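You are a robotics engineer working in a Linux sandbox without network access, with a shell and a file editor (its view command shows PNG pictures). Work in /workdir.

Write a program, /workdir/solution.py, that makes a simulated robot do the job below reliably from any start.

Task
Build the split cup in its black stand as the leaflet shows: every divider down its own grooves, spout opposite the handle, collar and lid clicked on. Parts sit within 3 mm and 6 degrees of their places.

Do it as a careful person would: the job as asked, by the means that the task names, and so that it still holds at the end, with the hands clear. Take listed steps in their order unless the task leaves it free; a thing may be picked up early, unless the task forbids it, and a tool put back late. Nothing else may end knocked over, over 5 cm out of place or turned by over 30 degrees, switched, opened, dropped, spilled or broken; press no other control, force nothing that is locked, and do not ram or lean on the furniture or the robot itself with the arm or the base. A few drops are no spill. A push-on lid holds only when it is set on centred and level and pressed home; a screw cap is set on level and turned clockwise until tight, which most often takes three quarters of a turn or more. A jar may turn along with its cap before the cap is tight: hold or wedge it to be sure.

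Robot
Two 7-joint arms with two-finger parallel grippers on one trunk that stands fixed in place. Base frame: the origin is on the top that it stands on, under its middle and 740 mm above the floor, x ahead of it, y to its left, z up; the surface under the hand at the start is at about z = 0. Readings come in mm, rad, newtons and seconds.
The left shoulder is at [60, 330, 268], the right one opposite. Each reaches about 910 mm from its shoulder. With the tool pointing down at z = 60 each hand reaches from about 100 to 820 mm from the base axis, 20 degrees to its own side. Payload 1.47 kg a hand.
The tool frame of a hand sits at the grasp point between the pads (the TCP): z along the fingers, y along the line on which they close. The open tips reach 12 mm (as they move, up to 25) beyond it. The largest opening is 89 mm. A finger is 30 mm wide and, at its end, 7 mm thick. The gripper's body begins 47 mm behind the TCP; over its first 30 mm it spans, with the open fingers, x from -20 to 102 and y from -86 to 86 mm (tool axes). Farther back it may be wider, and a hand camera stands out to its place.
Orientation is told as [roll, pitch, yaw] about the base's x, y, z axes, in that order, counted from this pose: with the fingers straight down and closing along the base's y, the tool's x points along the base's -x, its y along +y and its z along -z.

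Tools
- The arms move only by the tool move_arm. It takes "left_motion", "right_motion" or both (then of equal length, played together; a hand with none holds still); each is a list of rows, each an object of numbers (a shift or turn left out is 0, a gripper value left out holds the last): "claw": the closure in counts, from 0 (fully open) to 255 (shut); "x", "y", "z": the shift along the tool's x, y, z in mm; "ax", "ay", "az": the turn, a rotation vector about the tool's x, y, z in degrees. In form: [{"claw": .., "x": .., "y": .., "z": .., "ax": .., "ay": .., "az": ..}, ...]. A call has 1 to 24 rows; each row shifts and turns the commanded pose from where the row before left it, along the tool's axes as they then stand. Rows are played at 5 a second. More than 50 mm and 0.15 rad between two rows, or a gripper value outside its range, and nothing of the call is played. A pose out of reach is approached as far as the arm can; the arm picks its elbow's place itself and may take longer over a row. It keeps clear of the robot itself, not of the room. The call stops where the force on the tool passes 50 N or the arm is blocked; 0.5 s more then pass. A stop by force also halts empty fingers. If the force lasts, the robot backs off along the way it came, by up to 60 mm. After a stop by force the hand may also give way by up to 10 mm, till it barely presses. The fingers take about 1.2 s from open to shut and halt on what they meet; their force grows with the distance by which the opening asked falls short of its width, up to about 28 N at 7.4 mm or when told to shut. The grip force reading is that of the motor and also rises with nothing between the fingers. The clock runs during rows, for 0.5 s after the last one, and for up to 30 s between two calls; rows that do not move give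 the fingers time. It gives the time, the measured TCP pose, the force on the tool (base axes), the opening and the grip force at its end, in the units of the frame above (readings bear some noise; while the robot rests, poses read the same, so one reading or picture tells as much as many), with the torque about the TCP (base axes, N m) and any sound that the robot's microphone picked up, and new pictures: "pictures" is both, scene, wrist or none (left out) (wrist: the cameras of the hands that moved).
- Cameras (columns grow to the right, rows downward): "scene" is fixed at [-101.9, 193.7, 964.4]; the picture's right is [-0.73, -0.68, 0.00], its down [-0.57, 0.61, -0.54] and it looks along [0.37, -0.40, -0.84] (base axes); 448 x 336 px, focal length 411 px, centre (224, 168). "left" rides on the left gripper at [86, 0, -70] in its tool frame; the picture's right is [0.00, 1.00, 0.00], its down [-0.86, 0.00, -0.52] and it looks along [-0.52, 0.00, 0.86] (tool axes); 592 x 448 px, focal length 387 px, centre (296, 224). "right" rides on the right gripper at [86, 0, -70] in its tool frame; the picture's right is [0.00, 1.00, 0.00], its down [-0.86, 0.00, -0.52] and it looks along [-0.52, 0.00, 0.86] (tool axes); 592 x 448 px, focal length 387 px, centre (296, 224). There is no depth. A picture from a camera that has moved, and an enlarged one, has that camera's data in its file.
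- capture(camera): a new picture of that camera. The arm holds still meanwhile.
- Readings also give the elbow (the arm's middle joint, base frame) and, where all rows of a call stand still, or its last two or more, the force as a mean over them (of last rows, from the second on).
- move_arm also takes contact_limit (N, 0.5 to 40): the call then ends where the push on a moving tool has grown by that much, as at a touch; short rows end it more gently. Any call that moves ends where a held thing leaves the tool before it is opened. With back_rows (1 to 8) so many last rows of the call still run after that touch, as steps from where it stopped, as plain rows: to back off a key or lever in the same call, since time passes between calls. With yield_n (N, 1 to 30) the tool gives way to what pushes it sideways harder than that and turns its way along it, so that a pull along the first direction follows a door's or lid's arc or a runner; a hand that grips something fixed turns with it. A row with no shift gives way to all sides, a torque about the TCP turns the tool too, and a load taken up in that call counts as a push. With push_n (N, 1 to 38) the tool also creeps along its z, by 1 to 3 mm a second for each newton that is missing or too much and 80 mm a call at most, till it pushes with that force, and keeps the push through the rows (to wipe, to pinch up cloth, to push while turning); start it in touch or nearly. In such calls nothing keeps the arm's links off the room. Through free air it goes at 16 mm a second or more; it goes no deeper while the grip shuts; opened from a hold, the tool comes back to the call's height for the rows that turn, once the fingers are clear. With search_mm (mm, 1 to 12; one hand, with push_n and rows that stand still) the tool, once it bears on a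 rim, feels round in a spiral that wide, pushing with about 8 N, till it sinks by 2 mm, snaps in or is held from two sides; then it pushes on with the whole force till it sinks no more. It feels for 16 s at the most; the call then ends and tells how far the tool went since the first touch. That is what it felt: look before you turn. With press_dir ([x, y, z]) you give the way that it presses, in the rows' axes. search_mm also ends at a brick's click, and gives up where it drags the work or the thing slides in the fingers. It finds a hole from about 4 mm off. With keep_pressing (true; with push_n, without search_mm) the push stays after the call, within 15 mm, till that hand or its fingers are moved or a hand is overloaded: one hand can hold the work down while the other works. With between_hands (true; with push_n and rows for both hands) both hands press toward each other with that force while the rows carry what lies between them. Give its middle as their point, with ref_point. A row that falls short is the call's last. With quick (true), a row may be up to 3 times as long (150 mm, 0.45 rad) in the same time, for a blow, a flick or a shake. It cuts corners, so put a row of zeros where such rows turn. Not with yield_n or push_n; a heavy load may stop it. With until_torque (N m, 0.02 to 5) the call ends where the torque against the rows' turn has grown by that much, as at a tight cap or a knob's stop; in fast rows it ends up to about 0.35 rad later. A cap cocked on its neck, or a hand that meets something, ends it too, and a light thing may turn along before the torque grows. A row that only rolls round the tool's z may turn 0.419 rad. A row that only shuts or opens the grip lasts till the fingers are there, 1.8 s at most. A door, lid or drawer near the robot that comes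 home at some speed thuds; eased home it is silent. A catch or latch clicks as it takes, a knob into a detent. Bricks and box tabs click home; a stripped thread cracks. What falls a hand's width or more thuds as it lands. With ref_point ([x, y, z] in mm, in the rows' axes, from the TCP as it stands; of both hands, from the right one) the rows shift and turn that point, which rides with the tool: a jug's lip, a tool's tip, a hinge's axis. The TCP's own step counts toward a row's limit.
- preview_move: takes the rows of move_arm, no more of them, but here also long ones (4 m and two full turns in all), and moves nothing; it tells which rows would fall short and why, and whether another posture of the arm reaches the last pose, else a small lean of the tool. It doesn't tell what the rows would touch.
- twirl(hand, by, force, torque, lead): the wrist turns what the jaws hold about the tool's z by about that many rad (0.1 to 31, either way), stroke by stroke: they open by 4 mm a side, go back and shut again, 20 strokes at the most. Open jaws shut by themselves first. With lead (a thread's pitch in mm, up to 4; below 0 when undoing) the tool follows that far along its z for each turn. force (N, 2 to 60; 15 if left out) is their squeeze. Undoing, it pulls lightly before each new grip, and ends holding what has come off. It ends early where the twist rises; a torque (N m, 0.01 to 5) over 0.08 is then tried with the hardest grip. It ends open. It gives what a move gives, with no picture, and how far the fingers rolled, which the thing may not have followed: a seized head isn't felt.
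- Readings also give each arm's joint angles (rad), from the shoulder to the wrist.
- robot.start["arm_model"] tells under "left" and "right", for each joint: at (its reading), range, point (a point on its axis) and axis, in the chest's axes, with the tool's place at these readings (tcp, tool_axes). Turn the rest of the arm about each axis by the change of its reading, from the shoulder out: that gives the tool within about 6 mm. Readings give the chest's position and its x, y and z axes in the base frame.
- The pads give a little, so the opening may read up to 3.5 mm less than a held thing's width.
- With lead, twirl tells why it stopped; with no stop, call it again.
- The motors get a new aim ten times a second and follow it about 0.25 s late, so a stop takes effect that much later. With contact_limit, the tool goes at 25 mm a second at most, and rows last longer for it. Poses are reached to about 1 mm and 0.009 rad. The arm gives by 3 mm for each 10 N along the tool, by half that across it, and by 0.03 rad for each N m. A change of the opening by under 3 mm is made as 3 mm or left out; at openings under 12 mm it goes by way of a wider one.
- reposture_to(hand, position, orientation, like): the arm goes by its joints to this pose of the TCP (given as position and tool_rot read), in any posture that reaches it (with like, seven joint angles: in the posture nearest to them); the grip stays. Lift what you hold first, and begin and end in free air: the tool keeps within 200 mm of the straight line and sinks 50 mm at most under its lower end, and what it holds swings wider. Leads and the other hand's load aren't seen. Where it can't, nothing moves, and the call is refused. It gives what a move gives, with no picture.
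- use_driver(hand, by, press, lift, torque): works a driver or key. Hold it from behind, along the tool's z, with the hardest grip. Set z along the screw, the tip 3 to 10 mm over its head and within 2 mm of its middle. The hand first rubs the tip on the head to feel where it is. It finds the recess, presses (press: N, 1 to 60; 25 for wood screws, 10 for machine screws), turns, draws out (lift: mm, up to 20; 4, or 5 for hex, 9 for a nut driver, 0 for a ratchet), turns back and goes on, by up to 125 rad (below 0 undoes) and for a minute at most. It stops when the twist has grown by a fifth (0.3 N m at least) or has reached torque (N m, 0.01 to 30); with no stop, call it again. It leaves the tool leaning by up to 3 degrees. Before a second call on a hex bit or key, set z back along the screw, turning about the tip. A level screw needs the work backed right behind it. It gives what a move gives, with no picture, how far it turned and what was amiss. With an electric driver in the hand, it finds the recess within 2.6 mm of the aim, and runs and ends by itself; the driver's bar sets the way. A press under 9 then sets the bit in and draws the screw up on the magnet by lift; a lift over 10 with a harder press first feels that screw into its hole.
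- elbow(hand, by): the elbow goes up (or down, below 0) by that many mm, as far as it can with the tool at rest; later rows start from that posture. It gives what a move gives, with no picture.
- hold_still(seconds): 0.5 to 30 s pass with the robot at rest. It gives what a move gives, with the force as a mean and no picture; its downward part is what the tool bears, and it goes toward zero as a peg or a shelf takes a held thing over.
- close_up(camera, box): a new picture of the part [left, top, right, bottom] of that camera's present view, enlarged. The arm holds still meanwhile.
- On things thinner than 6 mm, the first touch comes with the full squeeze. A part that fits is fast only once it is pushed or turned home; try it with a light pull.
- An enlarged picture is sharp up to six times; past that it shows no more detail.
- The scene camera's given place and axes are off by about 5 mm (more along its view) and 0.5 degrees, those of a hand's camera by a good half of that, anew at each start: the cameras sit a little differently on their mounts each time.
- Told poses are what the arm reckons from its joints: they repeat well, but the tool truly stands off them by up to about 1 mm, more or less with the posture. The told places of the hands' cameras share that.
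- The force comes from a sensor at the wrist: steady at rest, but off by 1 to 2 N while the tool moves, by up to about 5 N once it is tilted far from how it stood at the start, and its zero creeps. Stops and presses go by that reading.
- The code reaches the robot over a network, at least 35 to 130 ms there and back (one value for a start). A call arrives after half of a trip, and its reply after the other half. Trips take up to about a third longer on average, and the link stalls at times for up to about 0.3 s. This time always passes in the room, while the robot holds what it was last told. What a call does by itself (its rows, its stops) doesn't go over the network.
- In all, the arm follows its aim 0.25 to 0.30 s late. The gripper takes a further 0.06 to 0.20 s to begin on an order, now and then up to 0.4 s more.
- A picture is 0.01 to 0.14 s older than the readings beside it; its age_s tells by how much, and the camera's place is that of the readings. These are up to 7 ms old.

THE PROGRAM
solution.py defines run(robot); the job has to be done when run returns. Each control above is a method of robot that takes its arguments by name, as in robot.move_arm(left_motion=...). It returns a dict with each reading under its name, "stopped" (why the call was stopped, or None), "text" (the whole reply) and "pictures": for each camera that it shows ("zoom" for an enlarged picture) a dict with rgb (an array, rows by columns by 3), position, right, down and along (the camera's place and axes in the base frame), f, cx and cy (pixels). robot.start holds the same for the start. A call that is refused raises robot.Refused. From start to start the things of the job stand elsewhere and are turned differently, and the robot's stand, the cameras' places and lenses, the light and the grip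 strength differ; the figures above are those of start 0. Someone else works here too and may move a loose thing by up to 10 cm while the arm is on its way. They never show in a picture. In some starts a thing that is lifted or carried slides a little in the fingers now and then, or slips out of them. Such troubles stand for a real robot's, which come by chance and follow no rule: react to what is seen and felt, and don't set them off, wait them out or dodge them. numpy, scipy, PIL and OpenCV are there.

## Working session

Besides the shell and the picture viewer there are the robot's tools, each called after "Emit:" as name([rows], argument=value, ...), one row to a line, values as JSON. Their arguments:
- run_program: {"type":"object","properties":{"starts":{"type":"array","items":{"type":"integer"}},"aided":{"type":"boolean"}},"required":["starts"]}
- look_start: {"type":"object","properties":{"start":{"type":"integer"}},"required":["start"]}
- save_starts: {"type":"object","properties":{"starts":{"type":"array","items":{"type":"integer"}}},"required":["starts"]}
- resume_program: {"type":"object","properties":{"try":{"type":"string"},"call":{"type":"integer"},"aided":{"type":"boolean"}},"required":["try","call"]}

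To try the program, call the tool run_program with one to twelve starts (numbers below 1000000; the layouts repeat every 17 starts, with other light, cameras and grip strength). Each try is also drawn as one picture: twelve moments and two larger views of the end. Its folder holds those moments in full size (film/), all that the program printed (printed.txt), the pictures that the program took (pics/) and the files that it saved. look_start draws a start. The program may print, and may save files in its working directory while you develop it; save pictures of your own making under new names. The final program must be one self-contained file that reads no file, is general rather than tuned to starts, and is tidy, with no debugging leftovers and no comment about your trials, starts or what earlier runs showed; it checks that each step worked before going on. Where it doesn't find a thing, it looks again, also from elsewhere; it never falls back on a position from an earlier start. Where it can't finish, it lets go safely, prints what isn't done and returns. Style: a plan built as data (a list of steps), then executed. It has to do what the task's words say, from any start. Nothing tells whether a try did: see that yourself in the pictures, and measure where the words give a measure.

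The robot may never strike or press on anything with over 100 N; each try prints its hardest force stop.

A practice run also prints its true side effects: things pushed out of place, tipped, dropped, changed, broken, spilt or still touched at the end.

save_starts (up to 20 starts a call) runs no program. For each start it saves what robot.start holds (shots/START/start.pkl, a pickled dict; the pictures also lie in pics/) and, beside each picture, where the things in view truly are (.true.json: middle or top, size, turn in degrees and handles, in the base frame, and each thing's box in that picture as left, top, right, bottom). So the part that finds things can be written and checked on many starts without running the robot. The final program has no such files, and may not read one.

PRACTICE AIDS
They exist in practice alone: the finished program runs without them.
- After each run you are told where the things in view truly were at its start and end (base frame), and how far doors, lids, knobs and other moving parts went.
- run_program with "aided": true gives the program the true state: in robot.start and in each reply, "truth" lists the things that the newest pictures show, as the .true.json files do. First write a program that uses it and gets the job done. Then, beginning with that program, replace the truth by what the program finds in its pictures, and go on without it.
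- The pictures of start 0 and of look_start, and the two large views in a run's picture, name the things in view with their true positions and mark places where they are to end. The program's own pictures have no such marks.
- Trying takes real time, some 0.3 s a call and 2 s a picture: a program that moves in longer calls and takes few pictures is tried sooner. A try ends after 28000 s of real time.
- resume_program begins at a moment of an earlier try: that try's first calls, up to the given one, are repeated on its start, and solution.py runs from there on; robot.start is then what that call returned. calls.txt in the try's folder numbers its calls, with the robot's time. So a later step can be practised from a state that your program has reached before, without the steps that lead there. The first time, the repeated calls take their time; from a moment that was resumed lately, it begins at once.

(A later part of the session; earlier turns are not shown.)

```bash
cd /workdir && cat src/f_grasp.py src/g_arm.py src/h_cell.py
```

```text
# ---------------------------------------------------------------- ways to hold the parts

FULL_OPENING = 88.8
SWINGS = (0, -20, 20, -35, 35, -52, 52)


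@dataclass(eq=False)
class Grasp:
    pose: np.ndarray        # of the tool in the part's frame
    width: float
    cost: float = 0
    shallow: bool = False   # the part is so thin that the fingertips have to feel for what it lies on
    site: tuple = ()        # the place on the part; several grasps share it

    @property
    def opening(self):
        return min(self.width + (10 if self.shallow else 20), FULL_OPENING)

    @property
    def release(self):
        return min(self.width + 12, FULL_OPENING)


def pinches(point, approach, closing, depth, width, swings=SWINGS, cost=0):
    """Grasps in which the fingertips pass a point on the part's edge by some depth, the camera on either side."""
    grasps = []
    for swing, flip in itertools.product(swings, SIDES):
        axes = np.c_[np.cross(flip * closing, approach), flip * closing, approach]
        reach = (depth - 14 * abs(math.sin(math.radians(swing)))) / math.cos(math.radians(swing))
        pose = frame(axes, point) @ turn(Y, swing) @ shift(z=reach - tip_reach(width))
        grasps.append(Grasp(pose, width, cost + abs(swing) + 60 * (abs(swing) > 45), depth < 4, tuple(point)))
    return grasps


def wall_pinches(radius, height, angles, depth, width, approach=-Z):
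    return [grasp for angle in angles
            for grasp in pinches(spoke(angle) * radius + Z * height, approach, spoke(angle), depth, width)]


def side_pinches(radius, height, depth, width):
    """Grasps of a round part by its top and bottom."""
    return [grasp for angle in range(0, 360, 30)
            for grasp in pinches(spoke(angle) * radius + Z * height, -spoke(angle), Z, depth, width)]


def plate_grasps(face, half, height, depth):
    """By the faces at one of the edges or, for a plate that lies flat, from edge to edge."""
    along, low = np.cross(face, Z), Z * max(2, height - 45)
    grasps = pinches(Z * height, -Z, face, depth, 3) + pinches(0 * Z, Z, face, depth, 3)
    for side in SIDES:
        grasps += pinches(Z * height + side * 0.4 * half * along, -Z, face, depth, 3, cost=30)
        grasps += pinches(low + side * half * along, -side * along, face, depth, 3)
        if 2 * half < FULL_OPENING - 6:
            grasps += pinches(low + 1.5 * side * face, -side * face, along, 2, 2 * half, SWINGS[:3], 20)
        for end in SIDES:
            point = Z * height / 2 + end * (half - 14) * along + 1.5 * side * face
            grasps += pinches(point, -side * face, Z, 2, height, SWINGS[:3], 30)
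    return grasps


def handle_grasps():
    grasps = pinches((6, 0, 50), -Z, Y, 20, 14) + pinches((6, 0, 0), Z, Y, 20, 14)
    grasps += pinches((23, 0, 34), -X, Y, 16, 14, cost=30) + pinches((-23, 0, 10), X, Y, 22, 14)
    grasps += pinches((23, 0, 10), -X, Y, 18, 14, cost=40) + pinches((0, 0, 50), -Z, X, 11, 46)
    for side in SIDES:
        grasps += pinches((0, 7 * side, 9), -side * Y, X, 11, 46)
        grasps += pinches((-14, 7 * side, 25), -side * Y, Z, 11, 50)
    return grasps


GRASPS = {
    CUP: (wall_pinches(46, 80, [90], 24, 6) + wall_pinches(47.5, 80, [-90], 24, 9) + side_pinches(49, 40, 18, 80)
          + pinches((66.5, 0, 0), Z, Y, 38, 21, SWINGS[:1], 60)),
    HANDLE: handle_grasps(),
    COLLAR: wall_pinches(48.6, 29, range(-90, 91, 45), 16, 7.3) + wall_pinches(47.6, 0, range(-45, 91, 45), 16, 9.5, Z),
    COMB: plate_grasps(X, 15.4, 34, 11.5),
    LID: wall_pinches(0, 32, range(0, 180, 30), 18, 22) + side_pinches(52.4, 4.7, 20, 9.4),
    **{kind: plate_grasps(Y, kind.shape.edges[:, 0].max(), 75, 13) for kind in DIVIDERS},
}
# ---------------------------------------------------------------- one arm

DOWN = turn(Y, 180)
EASY_POSTURE = np.array([0, -0.2, 0, 2.2, 0, 1.14, 0])


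def gaps_to(body, points):
    return body.shape.gaps(carry(inverse(body.pose), points))


def skin_of(body):
    return carry(body.pose, body.shape.skin)


def gap_between(first, second):
    gap = gaps_to(second, skin_of(first)).min()
    return gap if gap > 40 else min(gap, gaps_to(first, skin_of(second)).min())


def hand_at(pose, opening):
    return Body(hand_shape(round(opening)), pose)


class Trouble(Exception):
    """Something did not go as planned."""


class Chain:
    """An arm's joints, worked out for many postures at once. Joint angles are in rad."""

    def __init__(self, model, chest):
        self.rest = np.array(model['at'])
        self.low, self.high = np.array(model['range']).T + [[0.06], [-0.06]]
        self.pivots = carry(chest, model['point'])
        self.axes = unit(np.array(model['axis']) @ chest[:3, :3].T)
        self.tool = chest @ frame(Rotation.from_matrix(np.transpose(model['tool_axes'])).as_matrix(), model['tcp'])

    def forward(self, joints):
        """The tool's poses, and a point on each joint's axis with that axis."""
        moved = np.tile(np.eye(4), (len(joints), 1, 1))
        turned, shifted = moved[:, :3, :3], moved[:, :3, 3]
        pivots, axes = np.empty((2, len(joints), 7, 3))
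        for k, (pivot, axis) in enumerate(zip(self.pivots, self.axes)):
            pivots[:, k], axes[:, k] = turned @ pivot + shifted, turned @ axis
            turned[:] = turned @ Rotation.from_rotvec(np.outer(joints[:, k] - self.rest[k], axis)).as_matrix()
            shifted[:] = pivots[:, k] - turned @ pivot
        return moved @ self.tool, pivots, axes

    def solve(self, poses):
        """Postures with the elbow up for the poses, and which of the poses they reach."""
        poses = np.reshape(poses, (-1, 4, 4))
        wrists = poses[:, :3, 3] - 247 * poses[:, :3, 2] - self.pivots[0]
        joints = np.tile(EASY_POSTURE, (len(poses), 1))
        joints[:, 0] = np.sign(self.axes[0, 2]) * np.arctan2(wrists[:, 1], wrists[:, 0])
        tools, _, axes = self.forward(joints)
        have, want = tools[:, :3, 1], poses[:, :3, 1]
        joints[:, 6] = np.arctan2(dot(np.cross(have, want), axes[:, 6]), dot(have, want))
        return self.converge(poses, joints, 20)

    def converge(self, poses, joints, tidy_rounds=0):
        """Works from postures toward poses; during so many first rounds the elbow is drawn upright."""
        for count in range(26):
            tools, pivots, axes = self.forward(joints)
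            twist = Rotation.from_matrix(poses[:, :3, :3] @ tools[:, :3, :3].swapaxes(1, 2)).as_rotvec()
            miss = np.c_[(poses - tools)[:, :3, 3] / 300, twist][..., None]
            rates = np.concatenate([np.cross(axes, tools[:, None, :3, 3] - pivots) / 300, axes], axis=2)
            effect = rates.swapaxes(1, 2)
            step = (-joints * [0, 0, 0.5, 0, 0.15, 0, 0] * (count < tidy_rounds))[..., None]
            step = (step + rates @ np.linalg.solve(effect @ rates + 1e-3 * np.eye(6), miss - effect @ step))[..., 0]
            joints = joints + step / np.maximum(1, 2 * np.abs(step).max(axis=1, keepdims=True))
            joints[:, :6] = np.clip(joints[:, :6], self.low[:6], self.high[:6])
        joints[:, 6] = (joints[:, 6] + math.pi) % math.tau - math.pi
        return joints, (norm(miss[..., 0]) < 2e-3) & (np.abs(joints[:, 6]) < self.high[6] - 0.1)


class Stance:
    """An arm in a posture: balls that cover its links, and the bodies of its hand and of what that holds."""
    RADII = np.array([75] * 8 + [65, 70, 70, 60, 55, 55, 55, 60, 50, 45, 55])
    FOOT = 9    # so many of the balls make up the column and the upper arm

    def __init__(self, arm, joints, opening, load=None, grip=None):
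        (self.tool,), (pivots,), (axes,) = arm.chain.forward(np.array([joints]))
        shoulder, elbow, wrist = pivots[[1, 3, 5]]
        upper, sides = np.linspace(shoulder, elbow, 4), np.array(SIDES)[:, None]
        self.balls = np.vstack([
            np.linspace(shoulder * [1, 1, 0], shoulder, 5)[:4], shoulder + 42 * sides * axes[1],
            upper[1] + 35 * sides * axes[1], upper[2], elbow + 35 * sides * axes[3],
            np.linspace(elbow, wrist, 6)[1:], carry(self.tool, np.outer((-235, -175, -130), Z))])
        self.load, self.bodies = load, [Body(hand_shape(round(opening)), self.tool)]
        if load:
            self.bodies.append(Body(load.shape, self.tool @ inverse(grip.pose)))

    @cached_property
    def skin(self):
        return np.vstack([skin_of(body) for body in self.bodies])

    @property
    def lowest(self):
        return self.skin[:, 2].min()


class Arm:
    """One arm with its gripper and camera. It knows what it holds (load), and how (grip)."""

    def __init__(self, robot, side):
        start = robot.start
        self.robot, self.side, self.other = robot, side, None
        self.chain = Chain(start['arm_model'][side], frame(np.transpose(start['chest axes']), start['chest position']))
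        self.foot = self.chain.pivots[0] * [1, 1, 0]
        self.outward = np.sign(self.foot[1])
        self.load = self.grip = None
        self.clicked = False
        self.read(start)
        self.aim = self.pose
        self.lens = View(start['pictures'][side], np.eye(4))
        self.mount = inverse(self.pose) @ told_pose(start['pictures'][side])
        self.park_pose = self.aloft(70, 410, 330)
        self.parked = Stance(self, self.chain.solve(self.park_pose)[0][0], FULL_OPENING)
        waypoints, reached = self.chain.solve([self.aloft(bearing, *place) for bearing in range(30, -91, -30)
                                               for place in ((280, 300), (400, 450), (600, 350))])
        self.waypoints = waypoints[reached]

    def aloft(self, bearing, radius, height):
        return shift(*self.foot) @ turn(Z, bearing * self.outward) @ shift(x=radius, z=height) @ HALF_TURN @ DOWN

    def read(self, reply):
        side = self.side
        self.pose = frame(Rotation.from_euler('xyz', reply[f'{side}_tool_rot']).as_matrix()) @ DOWN
        self.pose[:3, 3] = reply[f'{side}_position']
        self.joints, self.force = np.array(reply[f'{side}_joint angles']), np.array(reply[f'{side}_force'])
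        self.opening = reply[f'{side}_width']
        self.clicked |= any(sound in str(reply.get('heard')) for sound in ('snap', 'click'))
        if self.load:
            self.load.pose = self.pose @ inverse(self.grip.pose)
            self.load.lost = self.opening < 0.4 * self.grip.width

    def send(self, control, **arguments):
        """Makes a call that moves the arm, and tells whether it ran to its end."""
        reply = control(**arguments)
        self.read(reply)
        self.other.read(reply)
        return not reply['stopped'] and not any('out of reach' in name for name in reply)

    def mind_loads(self):
        for arm in (self, self.other):
            if arm.load and arm.load.lost:
                name, arm.load = arm.load.kind.name, None
                raise Trouble(f'the {name} slipped out of the fingers')

    def note_grip(self):
        """Takes the load's pose, as just seen, for how it is held."""
        self.grip.pose = inverse(self.load.pose) @ self.pose

    def stance(self, joints=None):
        return Stance(self, self.joints if joints is None else joints, self.opening, self.load, self.grip)

    @property
    def gripper(self):
        """What the hand's own camera has before it."""
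        return Body(hand_shape(round(self.opening), False), self.pose)

    def is_at(self, pose):
        return norm(difference(self.aim, pose)) < 1

    def strain(self, place):
        """How unhandy a place is for this arm: far off, or close to its column."""
        distance = norm((place - self.foot)[:2])
        return distance + 8 * max(0, 220 - distance)

    def play(self, rows, **options):
        return self.send(self.robot.move_arm, **{f'{self.side}_motion': rows}, **options)

    def move(self, goal, pace=30.0, **options):
        """Goes straight to a pose at so many mm a row; tells whether it got there."""
        start, way = self.aim, difference(self.aim, goal)
        count = int(np.clip(math.ceil(max(norm(way[:3]) / pace, norm(way[3:]) / 6)), 1, 24))
        poses = [start @ offset(way * k / count) for k in range(count + 1)]
        names = 'x', 'y', 'z', 'ax', 'ay', 'az'
        there = self.play([dict(zip(names, difference(a, b).tolist())) for a, b in zip(poses, poses[1:])], **options)
        gone = difference(start, self.pose)[:3] @ way[:3] / (way[:3] @ way[:3] + 1e-9)
        self.aim = goal if there else start @ offset(way * np.clip(gone, 0, 1))
        if norm(difference(self.aim, self.pose)) > 6:
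            self.aim = self.pose
        self.mind_loads()
        return there

    def jump(self, joints, stride=1.1):
        """Goes to a posture in swings of at most so many rad, shorter if need be; tells whether it got there."""
        postures = np.linspace(self.joints, joints, 2 + int(np.abs(joints - self.joints)[:6].max() / stride))[1:]
        for pose, posture in zip(self.chain.forward(postures)[0], postures):
            angles = Rotation.from_matrix((pose @ DOWN)[:3, :3]).as_euler('xyz')
            try:
                there = self.send(self.robot.reposture_to, hand=self.side, position=pose[:3, 3].tolist(),
                                  orientation=angles.tolist(), like=posture.tolist())
            except self.robot.Refused:
                if stride < 1:
                    raise
                return self.jump(joints, 0.3)
            self.aim = pose if there else self.pose
            self.mind_loads()
            if not there:
                return False
        return True

    def set_opening(self, opening):
        self.play([{'claw': float(np.clip(255 * (1 - opening / FULL_OPENING), 0, 255))}])

    def let_go(self, retreat):
        self.load = None
        self.set_opening(self.grip.release)
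        self.move(self.aim @ shift(z=-retreat))

    def picture(self, point=None, span=None):
        """What the camera sees; with a point, enlarged so that it shows about span mm around it."""
        if point is None:
            return self.robot.capture(camera=self.side)['pictures'][self.side]
        local, size = carry(inverse(self.pose @ self.mount), point), self.lens.size
        half = size / 2 * np.clip(span * self.lens.focal / max(local[2], 1) / size[1], 1 / 6, 0.98)
        middle = np.clip(self.lens.project(local), half, size - half)
        box = np.r_[middle - half, middle + half].tolist()
        return self.robot.close_up(camera=self.side, box=box)['pictures']['zoom']
# ---------------------------------------------------------------- moving about among the things

JOINT_STEPS = np.array([0.08] * 6 + [0.25])
FLIGHT_HEIGHT = 115
EXITS = np.array([Z * rise for rise in (0, 55, 125, 205)]
                 + [Z * rise + 90 * spoke(way) for rise in (0, 125) for way in range(0, 360, 45)])
MAST = np.vstack([(0, 0, 30), (30, 0, 100), np.linspace((-20, 0, 120), (-220, 0, 520), 8)])
MAST_RADIUS = 60
ARM_MARGIN = 25     # what the robot itself keeps between its arms


@dataclass(eq=False)
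class Part:
    kind: Kind
    pose: np.ndarray
    base: 'Part' = None     # the part that it has been built into
    lost: bool = False      # the pose is only where it was seen last

    @property
    def shape(self):
        return self.kind.sketch

    @property
    def middle(self):
        return carry(self.pose, self.kind.middle)

    def together_with(self, others):
        """The kind of thing that this part makes with others that are built into it."""
        shape, sketch = Shape(2.5), Shape(4)
        for part in (self, *others):
            shape.join(part.kind.shape, inverse(self.pose) @ part.pose)
            sketch.join(part.kind.sketch, inverse(self.pose) @ part.pose)
        return replace(self.kind, shape=shape, sketch=sketch)


class Cell:
    """The two arms and what is known of the things around them."""

    def __init__(self, robot):
        self.arms = left, right = Arm(robot, 'left'), Arm(robot, 'right')
        left.other, right.other = right, left
        self.mishaps = Trouble, robot.Refused
        self.parts, self.boards = [], {}
        self.room = Body(room_shape(), np.eye(4))
        self.leaflet = Body(Shape(5000).box((520, 740), (-900, 900), (0, 270)), np.eye(4))
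        self.dice, self.variety = np.random.default_rng(0), 0

    @property
    def free_arms(self):
        return [arm for arm in self.arms if not arm.load]

    @property
    def built(self):
        return [part for part in self.parts if part.base or part.kind is STAND]

    def put(self, part, pose):
        """Notes a part's new pose; what it is built together with goes along."""
        moved = pose @ inverse(part.pose)
        for member in self.built if part in self.built else [part]:
            member.pose, member.lost = moved @ member.pose, False

    def things_besides(self, part):
        """What is known to stand on the table, apart from one part."""
        parts = [other for other in self.parts if not other.lost and other is not part]
        return [self.leaflet, *self.boards.values(), *parts]

    def clearance(self, stance, other, skip=()):
        """The least gap between an arm and the things, the other arm and its own column."""
        radii, foot = Stance.RADII, Stance.FOOT
        links, link_radii = stance.balls[foot:], radii[foot:]
        fixed = np.vstack([other.balls, MAST, stance.balls[:foot]])
        gaps = [cdist(other.balls, links) - radii[:, None] - link_radii - ARM_MARGIN,
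                cdist(MAST, links) - MAST_RADIUS - link_radii,
                cdist(stance.skin, fixed) - np.r_[radii, [MAST_RADIUS] * len(MAST), radii[:foot]]]
        for thing in (self.room, other.bodies[0], *self.things_besides(stance.load)):
            if thing not in skip:
                gaps.append(gaps_to(thing, links) - link_radii)
                if gaps_to(thing, stance.tool[None, :3, 3])[0] < 180:
                    gaps += [gap_between(body, thing) for body in stance.bodies]
        return min(map(np.min, gaps))

    def room_for(self, arm, poses, opening, skip):
        """The clearance of an empty hand at some poses, the other arm being parked; negative if out of reach."""
        postures, reached = arm.chain.solve(poses)
        return min(self.clearance(Stance(arm, joints, opening), arm.other.parked, skip)
                   for joints in postures) if reached.all() else -100

    def can_swing(self, arm, start, end):
        other, count = arm.other.stance(), 2 + int(np.abs((end - start) / JOINT_STEPS).max())
        return all(self.clearance(arm.stance(joints), other) > 10 for joints in np.linspace(end, start, count))

    def exits(self, arm, pose, joints):
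        """Poses in free air, with their postures, to which a hand can go straight from a pose."""
        stance, other = arm.stance(joints), arm.other.stance()
        tight = min(3, self.clearance(stance, other)) - 3
        lift = Z * max(0, FLIGHT_HEIGHT - stance.lowest)
        for way in EXITS + lift:
            poses = np.array([shift(*step) @ pose for step in np.linspace(way, 0, 1 + int(norm(way) / 15), False)])
            postures, reached = arm.chain.converge(poses, np.tile(joints, (len(poses), 1)))
            gaps = (self.clearance(arm.stance(posture), other) for posture in postures)
            if reached.all() and next(gaps) > 12 and all(gap > tight for gap in gaps):
                yield poses[0], postures[0]

    def route(self, arm, goal):
        """A pose in free air near the hand, and the postures by which the arm swings from there to a goal; or None."""
        (final,), (reached,) = arm.chain.solve(goal)
        if not reached or self.clearance(arm.stance(final), arm.other.stance()) < 0:
            return None
        for count, vias in ((1, [[]]), (5, [[], *arm.waypoints[:, None]])):
            ends = (itertools.islice(self.exits(arm, *end), count) for end in ((arm.aim, arm.joints), (goal, final)))
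            for via, (start, first), (_, last) in itertools.product(vias, *ends):
                if all(self.can_swing(arm, a, b) for a, b in zip([first, *via], [*via, last])):
                    return start, [*via, last]
        return None

    def travel(self, arm, goal, route=None):
        """Takes a hand up, across and down to a pose."""
        route = route or self.route(arm, goal)
        if route is None:
            raise Trouble(f'the {arm.side} arm finds no free way')
        start, postures = route
        if not ((arm.is_at(start) or arm.move(start)) and all(map(arm.jump, postures))
                and (arm.is_at(goal) or arm.move(goal, contact_limit=8))):
            raise Trouble(f'the {arm.side} arm was stopped on its way')

    def park(self, arm):
        if not arm.is_at(arm.park_pose):
            route = self.route(arm, arm.park_pose)
            if route is None:
                self.travel(arm.other, arm.other.park_pose)
            self.travel(arm, arm.park_pose, route)

    def take_view(self, arm, spot, distance, bearings, elevations=(60, 48, 72), skip=(), avoid=()):
        """Brings a camera to look at the origin of the frame spot, if it can from the first of the directions."""
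        ways = list(itertools.product(enumerate(bearings), enumerate(elevations), (0, -35, 35), (1, 1.25)))
        poses = [spot @ turn(Z, bearing) @ turn(Y, -90 - elevation) @ turn(Z, roll - 90)
                 @ shift(z=-distance * far) @ inverse(arm.mount) for (_, bearing), (_, elevation), roll, far in ways]
        postures, reached = arm.chain.solve(poses)
        costs = ([2 * k / len(bearings) + m + abs(roll) / 30 + 5 * far for (k, _), (m, _), roll, far in ways]
                 + 0.3 * norm(postures - arm.joints) + self.dice.uniform(0, self.variety, len(ways)))
        others = arm.other.stance(), *avoid
        for k in sorted(np.flatnonzero(reached), key=costs.item):
            stance = Stance(arm, postures[k], FULL_OPENING)
            if (all(self.clearance(stance, other) > 15 for other in others)
                    and self.in_sight(spot[:3, 3], (stance.tool @ arm.mount)[:3, 3], (stance, others[0]), skip)
                    and (route := self.route(arm, poses[k]))):
                with contextlib.suppress(arm.robot.Refused):
                    self.travel(arm, poses[k], route)
                    if arm.opening < 80:
                        arm.set_opening(FULL_OPENING)
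                    return
        raise Trouble(f'the {arm.side} camera cannot get a view')

    def in_sight(self, point, eye, stances, skip):
        line = np.linspace(point, eye, 30)
        parts = [part for part in self.parts if not part.lost and part not in skip and norm(part.middle - point) > 45]
        return (all((cdist(line, stance.balls) > Stance.RADII + 5).all() for stance in stances)
                and all(gaps_to(thing, line).min() > 2 for thing in (self.leaflet, *parts)))

    def look(self, arm, point=None, span=None, skip=(), slack=FIXED):
        """A view from where the hand stands; the parts to skip are those that will be fitted to it."""
        near = [Body(part.shape, part.pose) for part in self.parts
                if point is not None and not part.lost and part not in skip and norm(part.middle - point) < 170]
        blockers = arm.gripper, hand_at(arm.other.pose, arm.other.opening), self.leaflet, *near
        return View(arm.picture(point, span), arm.pose @ arm.mount, blockers, slack)
```

```bash
cd /workdir && cat src/i_scout.py src/j_handle.py
```

```text
# ---------------------------------------------------------------- finding the parts on the table

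def oblique_bearings(pose, usual):
    """Bearings near a usual one from which a part in this pose is seen neither from its face nor from its edge."""
    return sorted(range(0, 360, 20), key=lambda bearing: abs((bearing - heading(pose[:3, 0])) % 90 - 45)
                  + 0.2 * abs((bearing - usual + 180) % 360 - 180))


class Scout(Cell):
    """Knows how to find things."""

    def overview(self, bearings=(45, 0, -45), radius=360):
        """Wide pictures of the whole table, each with its arm and where the gripper stood."""
        shots = []
        for arm, bearing in itertools.product(self.free_arms, bearings):
            eye = arm.aloft(bearing, radius, 560) @ turn(Z, bearing * arm.outward / 2) @ turn(Y, 25)
            with contextlib.suppress(*self.mishaps):
                self.park(arm.other)
                self.travel(arm, eye @ shift(*-arm.mount[:3, 3]))
                arm.set_opening(FULL_OPENING)
                shots.append((arm, arm.gripper, arm.picture()))
        return shots

    def views_of(self, shots):
        return [View(picture, gripper.pose @ arm.mount, [gripper, self.leaflet]) for arm, gripper, picture in shots]

    def survey(self):
        """Finds how the cameras sit on the hands, then the leaflet and the parts."""
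        shots = self.overview()
        for arm, own in itertools.groupby(shots, key=lambda shot: shot[0]):
            mount, score = camera_mount([picture for _, _, picture in own], arm.mount, FULL_OPENING)
            if score > SURE:
                arm.mount = mount
        leaflet = find_leaflet(self.views_of(shots))
        if leaflet is not None:
            self.leaflet = Body(easel_shape(), leaflet)
        views = self.views_of(shots)
        for kind in KINDS:
            for pose in itertools.islice(self.discover(kind, views), kind.count):
                self.parts.append(Part(kind, pose))

    def handiest(self, place):
        """The free arm that suits a place best; the other one makes way."""
        arm = min(self.free_arms, key=lambda arm: arm.strain(place) + self.dice.uniform(0, 100 * self.variety))
        self.park(arm.other)
        return arm

    def taken(self, kind, place, reach):
        """Whether a known part of this colour is at a place."""
        return any(part.kind.colour == kind.colour and not part.lost
                   and norm(place - part.middle) < reach * part.kind.radius for part in self.parts)

    def discover(self, kind, views, fallen=False):
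        """Goes to look at what seems to be of this kind in wide views, and yields the poses that prove right."""
        rests = kind.rests + (kind.falls + [ON_CUP @ rest for rest in kind.rests] if fallen else [])
        seen = sorted((item for view in views for item in sightings(view, kind, rests)), key=lambda item: -item[0])
        tried = []
        for rating, pose in seen:
            place = carry(pose, kind.middle)
            if rating < 0.2 or len(tried) > 4:
                return
            afloat = fallen and place[2] > ON_CUP[2, 3] and all(norm(place - part.middle) > 90 for part in self.built)
            if not afloat and not self.taken(kind, place, 0.6) and all(norm(place - other) > 30 for other in tried):
                tried.append(place)
                with contextlib.suppress(*self.mishaps):
                    body = self.inspect(kind, pose, fallen)
                    if body.score > SURE and not self.taken(kind, carry(body.pose, kind.middle), 0.2):
                        if kind.in_holder(body.pose) and (board := find_board(kind.board, body.pose, views)):
                            self.boards[kind.board] = board
                        yield body.pose

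    def inspect(self, kind, pose, fallen):
        """The best fit about a pose, seen from close by. A doubtful one has to stand a look from another side."""
        place, span = carry(pose, kind.middle), 2 * kind.radius + 50
        arm = self.handiest(place)
        self.take_view(arm, shift(*place), 300, oblique_bearings(pose, heading(place - arm.foot)))
        view = self.look(arm, place, span)
        body = recognise(view, kind, place, fallen)
        if SURE < body.score < 0.78:
            self.take_view(arm, shift(*place), 300, heading(view.eye - place) + np.array([50, -50, 90, -90]))
            body = refine(kind, body.pose, [view, self.look(arm, place, span, slack=VIEW_SLACK)], (6, 4, 2, 1, 0.6))
            body.score = min(body.score, *body.scores)
        return body

    def searches(self, place):
        """Ever wider views: of a place, if one is given, then of the whole table, then of that from elsewhere."""
        for turned in () if place is None else (0, 150):
            with contextlib.suppress(*self.mishaps):
                arm = self.handiest(place)
                bearings = heading(place - arm.foot) + turned + np.array([0, 40, -40, 80, -80])
                self.take_view(arm, shift(*place[:2]), 450, bearings, (78, 62), self.parts)
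                yield [self.look(arm)]
        yield self.views_of(self.overview())
        yield self.views_of(self.overview((70, 20, -25, -70), 300))

    def locate(self, kind, place=None, fallen=False):
        for views in self.searches(place):
            for pose in self.discover(kind, views, fallen):
                return pose
        raise Trouble(f'the {kind.name} cannot be found')

    def loose_part(self, kind):
        """A part of this kind that is not built in yet; it is looked for if its place isn't known."""
        part = next((part for part in self.parts if part.kind is kind and not part.base), None)
        if part is None:
            part = Part(kind, self.locate(kind))
            self.parts.append(part)
        elif part.lost:
            self.put(part, self.locate(kind, part.middle, fallen=kind is not STAND))
        return part

    def built_part(self, kind):
        """The stand or a part that is built into it. If they have been moved, they are looked for as a whole."""
        if len(self.built) > 1 and any(part.lost for part in self.built):
            stand = next(part for part in self.built if part.kind is STAND)
            whole = stand.together_with([part for part in self.parts if part.base])
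            whole = replace(whole, colour='any', period=360, lookalikes=CUP.lookalikes)
            for part in self.built:
                part.lost = True
            self.put(stand, self.locate(whole, stand.middle))
        self.loose_part(STAND)
        return next(part for part in self.built if part.kind is kind)
# ---------------------------------------------------------------- picking up, handing over and putting down

STANDOFF, RETREAT, DRAG = 50, 90, 70
VIEW_SLACK = (0.5, 0.5, 0.5, 0.15, 0.15, 0.15)  # of a camera against itself in another place
ARM_SLACK = (2, 2, 2, 0.5, 0.5, 0.5)            # of one arm's camera against the other's


def can_pass(first, second):
    """Whether a hand can take a part by the second grasp while the other one holds it by the first, then leaves."""
    ways = itertools.product(((first, first.width, second, second.opening), (second, second.width, first, first.release)),
                             (0, 15, 30, STANDOFF))
    return all(gap_between(hand_at(holding.pose, width), hand_at(moving.pose @ shift(z=-back), opening)) > 2
               for (holding, width, moving, opening), back in ways)


class Handler(Scout):
    """Knows how to get a part into a hand."""

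    def sight(self, arm, part, views):
        """Adds the hand's view to the earlier ones and brings the part's pose up to date with them."""
        kind, known, giver = part.kind, part.pose, arm.other
        for view in views:
            view.slack = VIEW_SLACK
        views.append(self.look(arm, part.middle, 2 * kind.radius + 30, [part]))
        body = polish(kind, refine(kind, known, views), views)
        if giver.load is part:
            body = best_fit(kind, body, slid_poses(kind, known, giver.pose[:3, 1], views), views)
        if min(body.score, body.scores[-1]) < SURE:
            part.lost = giver.load is not part
            raise Trouble(f'the {kind.name} is not where it was')
        part.pose = body.pose
        if giver.load is part:
            giver.note_grip()
        if norm(difference(known, part.pose)[:5]) > 15 or kind.period and norm(difference(known, part.pose)) > 15:
            raise Trouble(f'the {kind.name} lies otherwise than it seemed')

    def pick(self, arm, part, grasp):
        """Looks at a part from two places and closes the fingers on it."""
        spot = frame((part.pose @ grasp.pose @ turn(X, 180))[:3, :3], part.middle)
        self.take_view(arm, spot, 260, (55, -55, 35, -35, 80, -80, 110, -110, 140, -140), skip=[part])
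        views = []
        self.sight(arm, part, views)
        arm.set_opening(grasp.opening)
        self.travel(arm, part.pose @ grasp.pose @ shift(z=-STANDOFF))
        self.sight(arm, part, views)
        goal = part.pose @ grasp.pose
        if self.reach_for(arm, goal, grasp):
            arm.set_opening(grasp.width - 9)
            if max(1.5, grasp.width - 4) < arm.opening < grasp.width + 3:
                arm.set_opening(0)
                arm.load, arm.grip = part, Grasp(inverse(part.pose) @ arm.pose, arm.opening)
                arm.grip.pose = arm.grip.pose @ offset(difference(arm.grip.pose, grasp.pose) * [0, 1, 0, 1, 0, 1])
                return
            arm.set_opening(grasp.opening)
        arm.move(goal @ shift(z=-STANDOFF))
        raise Trouble(f'the fingers missed the {part.kind.name}')

    @staticmethod
    def reach_for(arm, goal, grasp):
        """Brings the open fingers around a part; tells whether they got deep enough. They grow longer as they shut."""
        growth = tip_reach(grasp.width) - tip_reach(grasp.opening)
        free = all(arm.move(goal @ shift(z=-back), contact_limit=5) for back in (32, 12 * grasp.shallow))
        if free and grasp.shallow:
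            free = arm.move(goal @ shift(z=growth + 5), pace=1.5, contact_limit=3)
        if not free:
            arm.move(arm.aim @ shift(z=min(0, (1.5 if grasp.shallow else -0.5) - growth)))
        return difference(arm.aim, goal)[2] < (4 if grasp.shallow else 8)

    def open_grasps(self, part, at):
        """The ways in which a hand could take a part that lay in some pose, as (arm, grasp, clearance)."""
        for arm, grasp in itertools.product(self.arms, GRASPS[part.kind]):
            pose = at @ grasp.pose
            if pose[2, 2] < -0.3:
                gap = self.room_for(arm, [pose @ shift(z=-back) for back in (3, STANDOFF)], grasp.opening, [part])
                if gap > 1:
                    yield arm, grasp, gap

    def drag_ways(self, part):
        """The ways along which a part can slide; first those after which a hand can take it, and with most room."""
        def room(way):
            return min(gap_between(Body(part.shape, shift(*way) @ part.pose), thing)
                       for thing in self.things_besides(part))

        def promise(way):
            graspable = any(gap > 4 for _, _, gap in self.open_grasps(part, shift(*way) @ part.pose))
            return graspable, room(way) + self.dice.uniform(0, 5 * self.variety)

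        ways = [length * spoke(bearing) for length in (30, 70, 140) for bearing in range(0, 360, 20)]
        least = min(2, room(0 * Z)) - 1
        free = [way for way in ways if all(room(step) > least for step in np.linspace(way, 0, 6, False))]
        return sorted(free, key=promise, reverse=True)

    def choose_drag(self, part):
        """An arm, a pose that puts its shut fingertips on a part's leading edge, and the way from there."""
        skin = skin_of(part)
        top = skin[skin[:, 2] > skin[:, 2].max() - 4]
        for way in self.drag_ways(part):
            edge = top[np.argmax(top @ way)]
            spot = shift(*(edge + 12 * unit((part.middle - edge) * [1, 1, 0])))
            for tilt, yaw, arm in itertools.product((0, 25, 45), range(0, 360, 30), self.arms):
                tool = spot @ turn(Z, yaw) @ turn(Y, tilt) @ shift(z=tip_reach(0) + 0.3 * tilt) @ DOWN
                if self.room_for(arm, [shift(*step + 6 * Z) @ tool for step in (0, way, STANDOFF * Z)], 0, [part]) > 3:
                    return arm, tool, way
        raise Trouble(f'no hand can get at the {part.kind.name}')

    def drag(self, part):
        """Draws a part that no hand can grasp toward free room, under the shut fingertips."""
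        arm = self.handiest(part.middle)
        self.take_view(arm, shift(*part.middle), 260, range(0, 360, 40), skip=[part])
        self.sight(arm, part, [])
        part.lost = True
        arm, tool, way = self.choose_drag(part)
        self.park(arm.other)
        arm.set_opening(0)
        self.travel(arm, shift(z=STANDOFF) @ tool)
        arm.move(shift(z=-30) @ tool, pace=2, contact_limit=4)
        for step in (-1.5 * Z, way, STANDOFF * Z):
            arm.move(shift(*step) @ arm.aim, pace=5, contact_limit=15)

    def meeting(self, giver, part, first, second):
        """A pose of a part in which both hands can hold it by these grasps, and can back away from it; or None."""
        taker = giver.other
        level = lean((second.pose - first.pose)[:3, 2] * giver.outward, Y) @ shift(*-part.kind.middle)
        ways = itertools.product((200, 290), (0, -30, 30), (0, -25, 25), range(0, 360, 30))
        poses = np.array([shift(400, 0, height) @ turn(Z, yaw) @ turn(X, tip) @ turn(Y, roll) @ level
                          for height, yaw, tip, roll in ways])
        holds = itertools.product((0, RETREAT + 20), ((giver, first), (taker, second)))
        postures, reached = zip(*(arm.chain.solve(poses @ grasp.pose @ shift(z=-back)) for back, (arm, grasp) in holds))
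        costs = poses[:, 2, 3] / 90 + sum((joints - EASY_POSTURE) ** 2 @ [0, 0, 2, 1, 1, 0.3, 0.3] for joints in postures)
        costs += self.dice.uniform(0, self.variety, len(costs))
        for k in sorted(np.flatnonzero(np.all(reached, axis=0)), key=costs.item):
            pair = Stance(giver, postures[0][k], first.width, part, first), Stance(taker, postures[1][k], second.opening)
            if all(self.clearance(one, other, [part, other.bodies[0]]) > 30 for one, other in (pair, pair[::-1])):
                return poses[k]
        return None

    def hand_over(self, giver, grasp, meeting):
        part, taker = giver.load, giver.other
        self.park(taker)
        self.travel(giver, meeting @ giver.grip.pose)
        self.pick(taker, part, grasp)
        giver.let_go(retreat=RETREAT)
        self.park(giver)

    def free_spot(self, arm):
        """A handy place on the table with room around it."""
        spots = np.array(list(itertools.product(range(200, 451, 25), range(-600, 601, 25), [BOARD])))
        room = np.min([gaps_to(thing, spots) for thing in self.things_besides(arm.load)], axis=0, initial=140)
        return spots[np.argmax(room - 0.1 * np.array([arm.strain(spot) for spot in spots]))]

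    def put_down(self, arm, elsewhere=True):
        """Lowers what a hand holds, over a free spot or where it is, until it touches, and lets go."""
        part = arm.load
        if elsewhere:
            self.park(arm.other)
            self.travel(arm, shift(*(self.free_spot(arm) - part.middle)[:2], 45 - arm.stance().lowest) @ arm.aim)
        arm.move(shift(z=-3 - arm.stance().lowest) @ arm.aim, pace=2, contact_limit=3)
        arm.let_go(retreat=STANDOFF)
        part.lost = True
```

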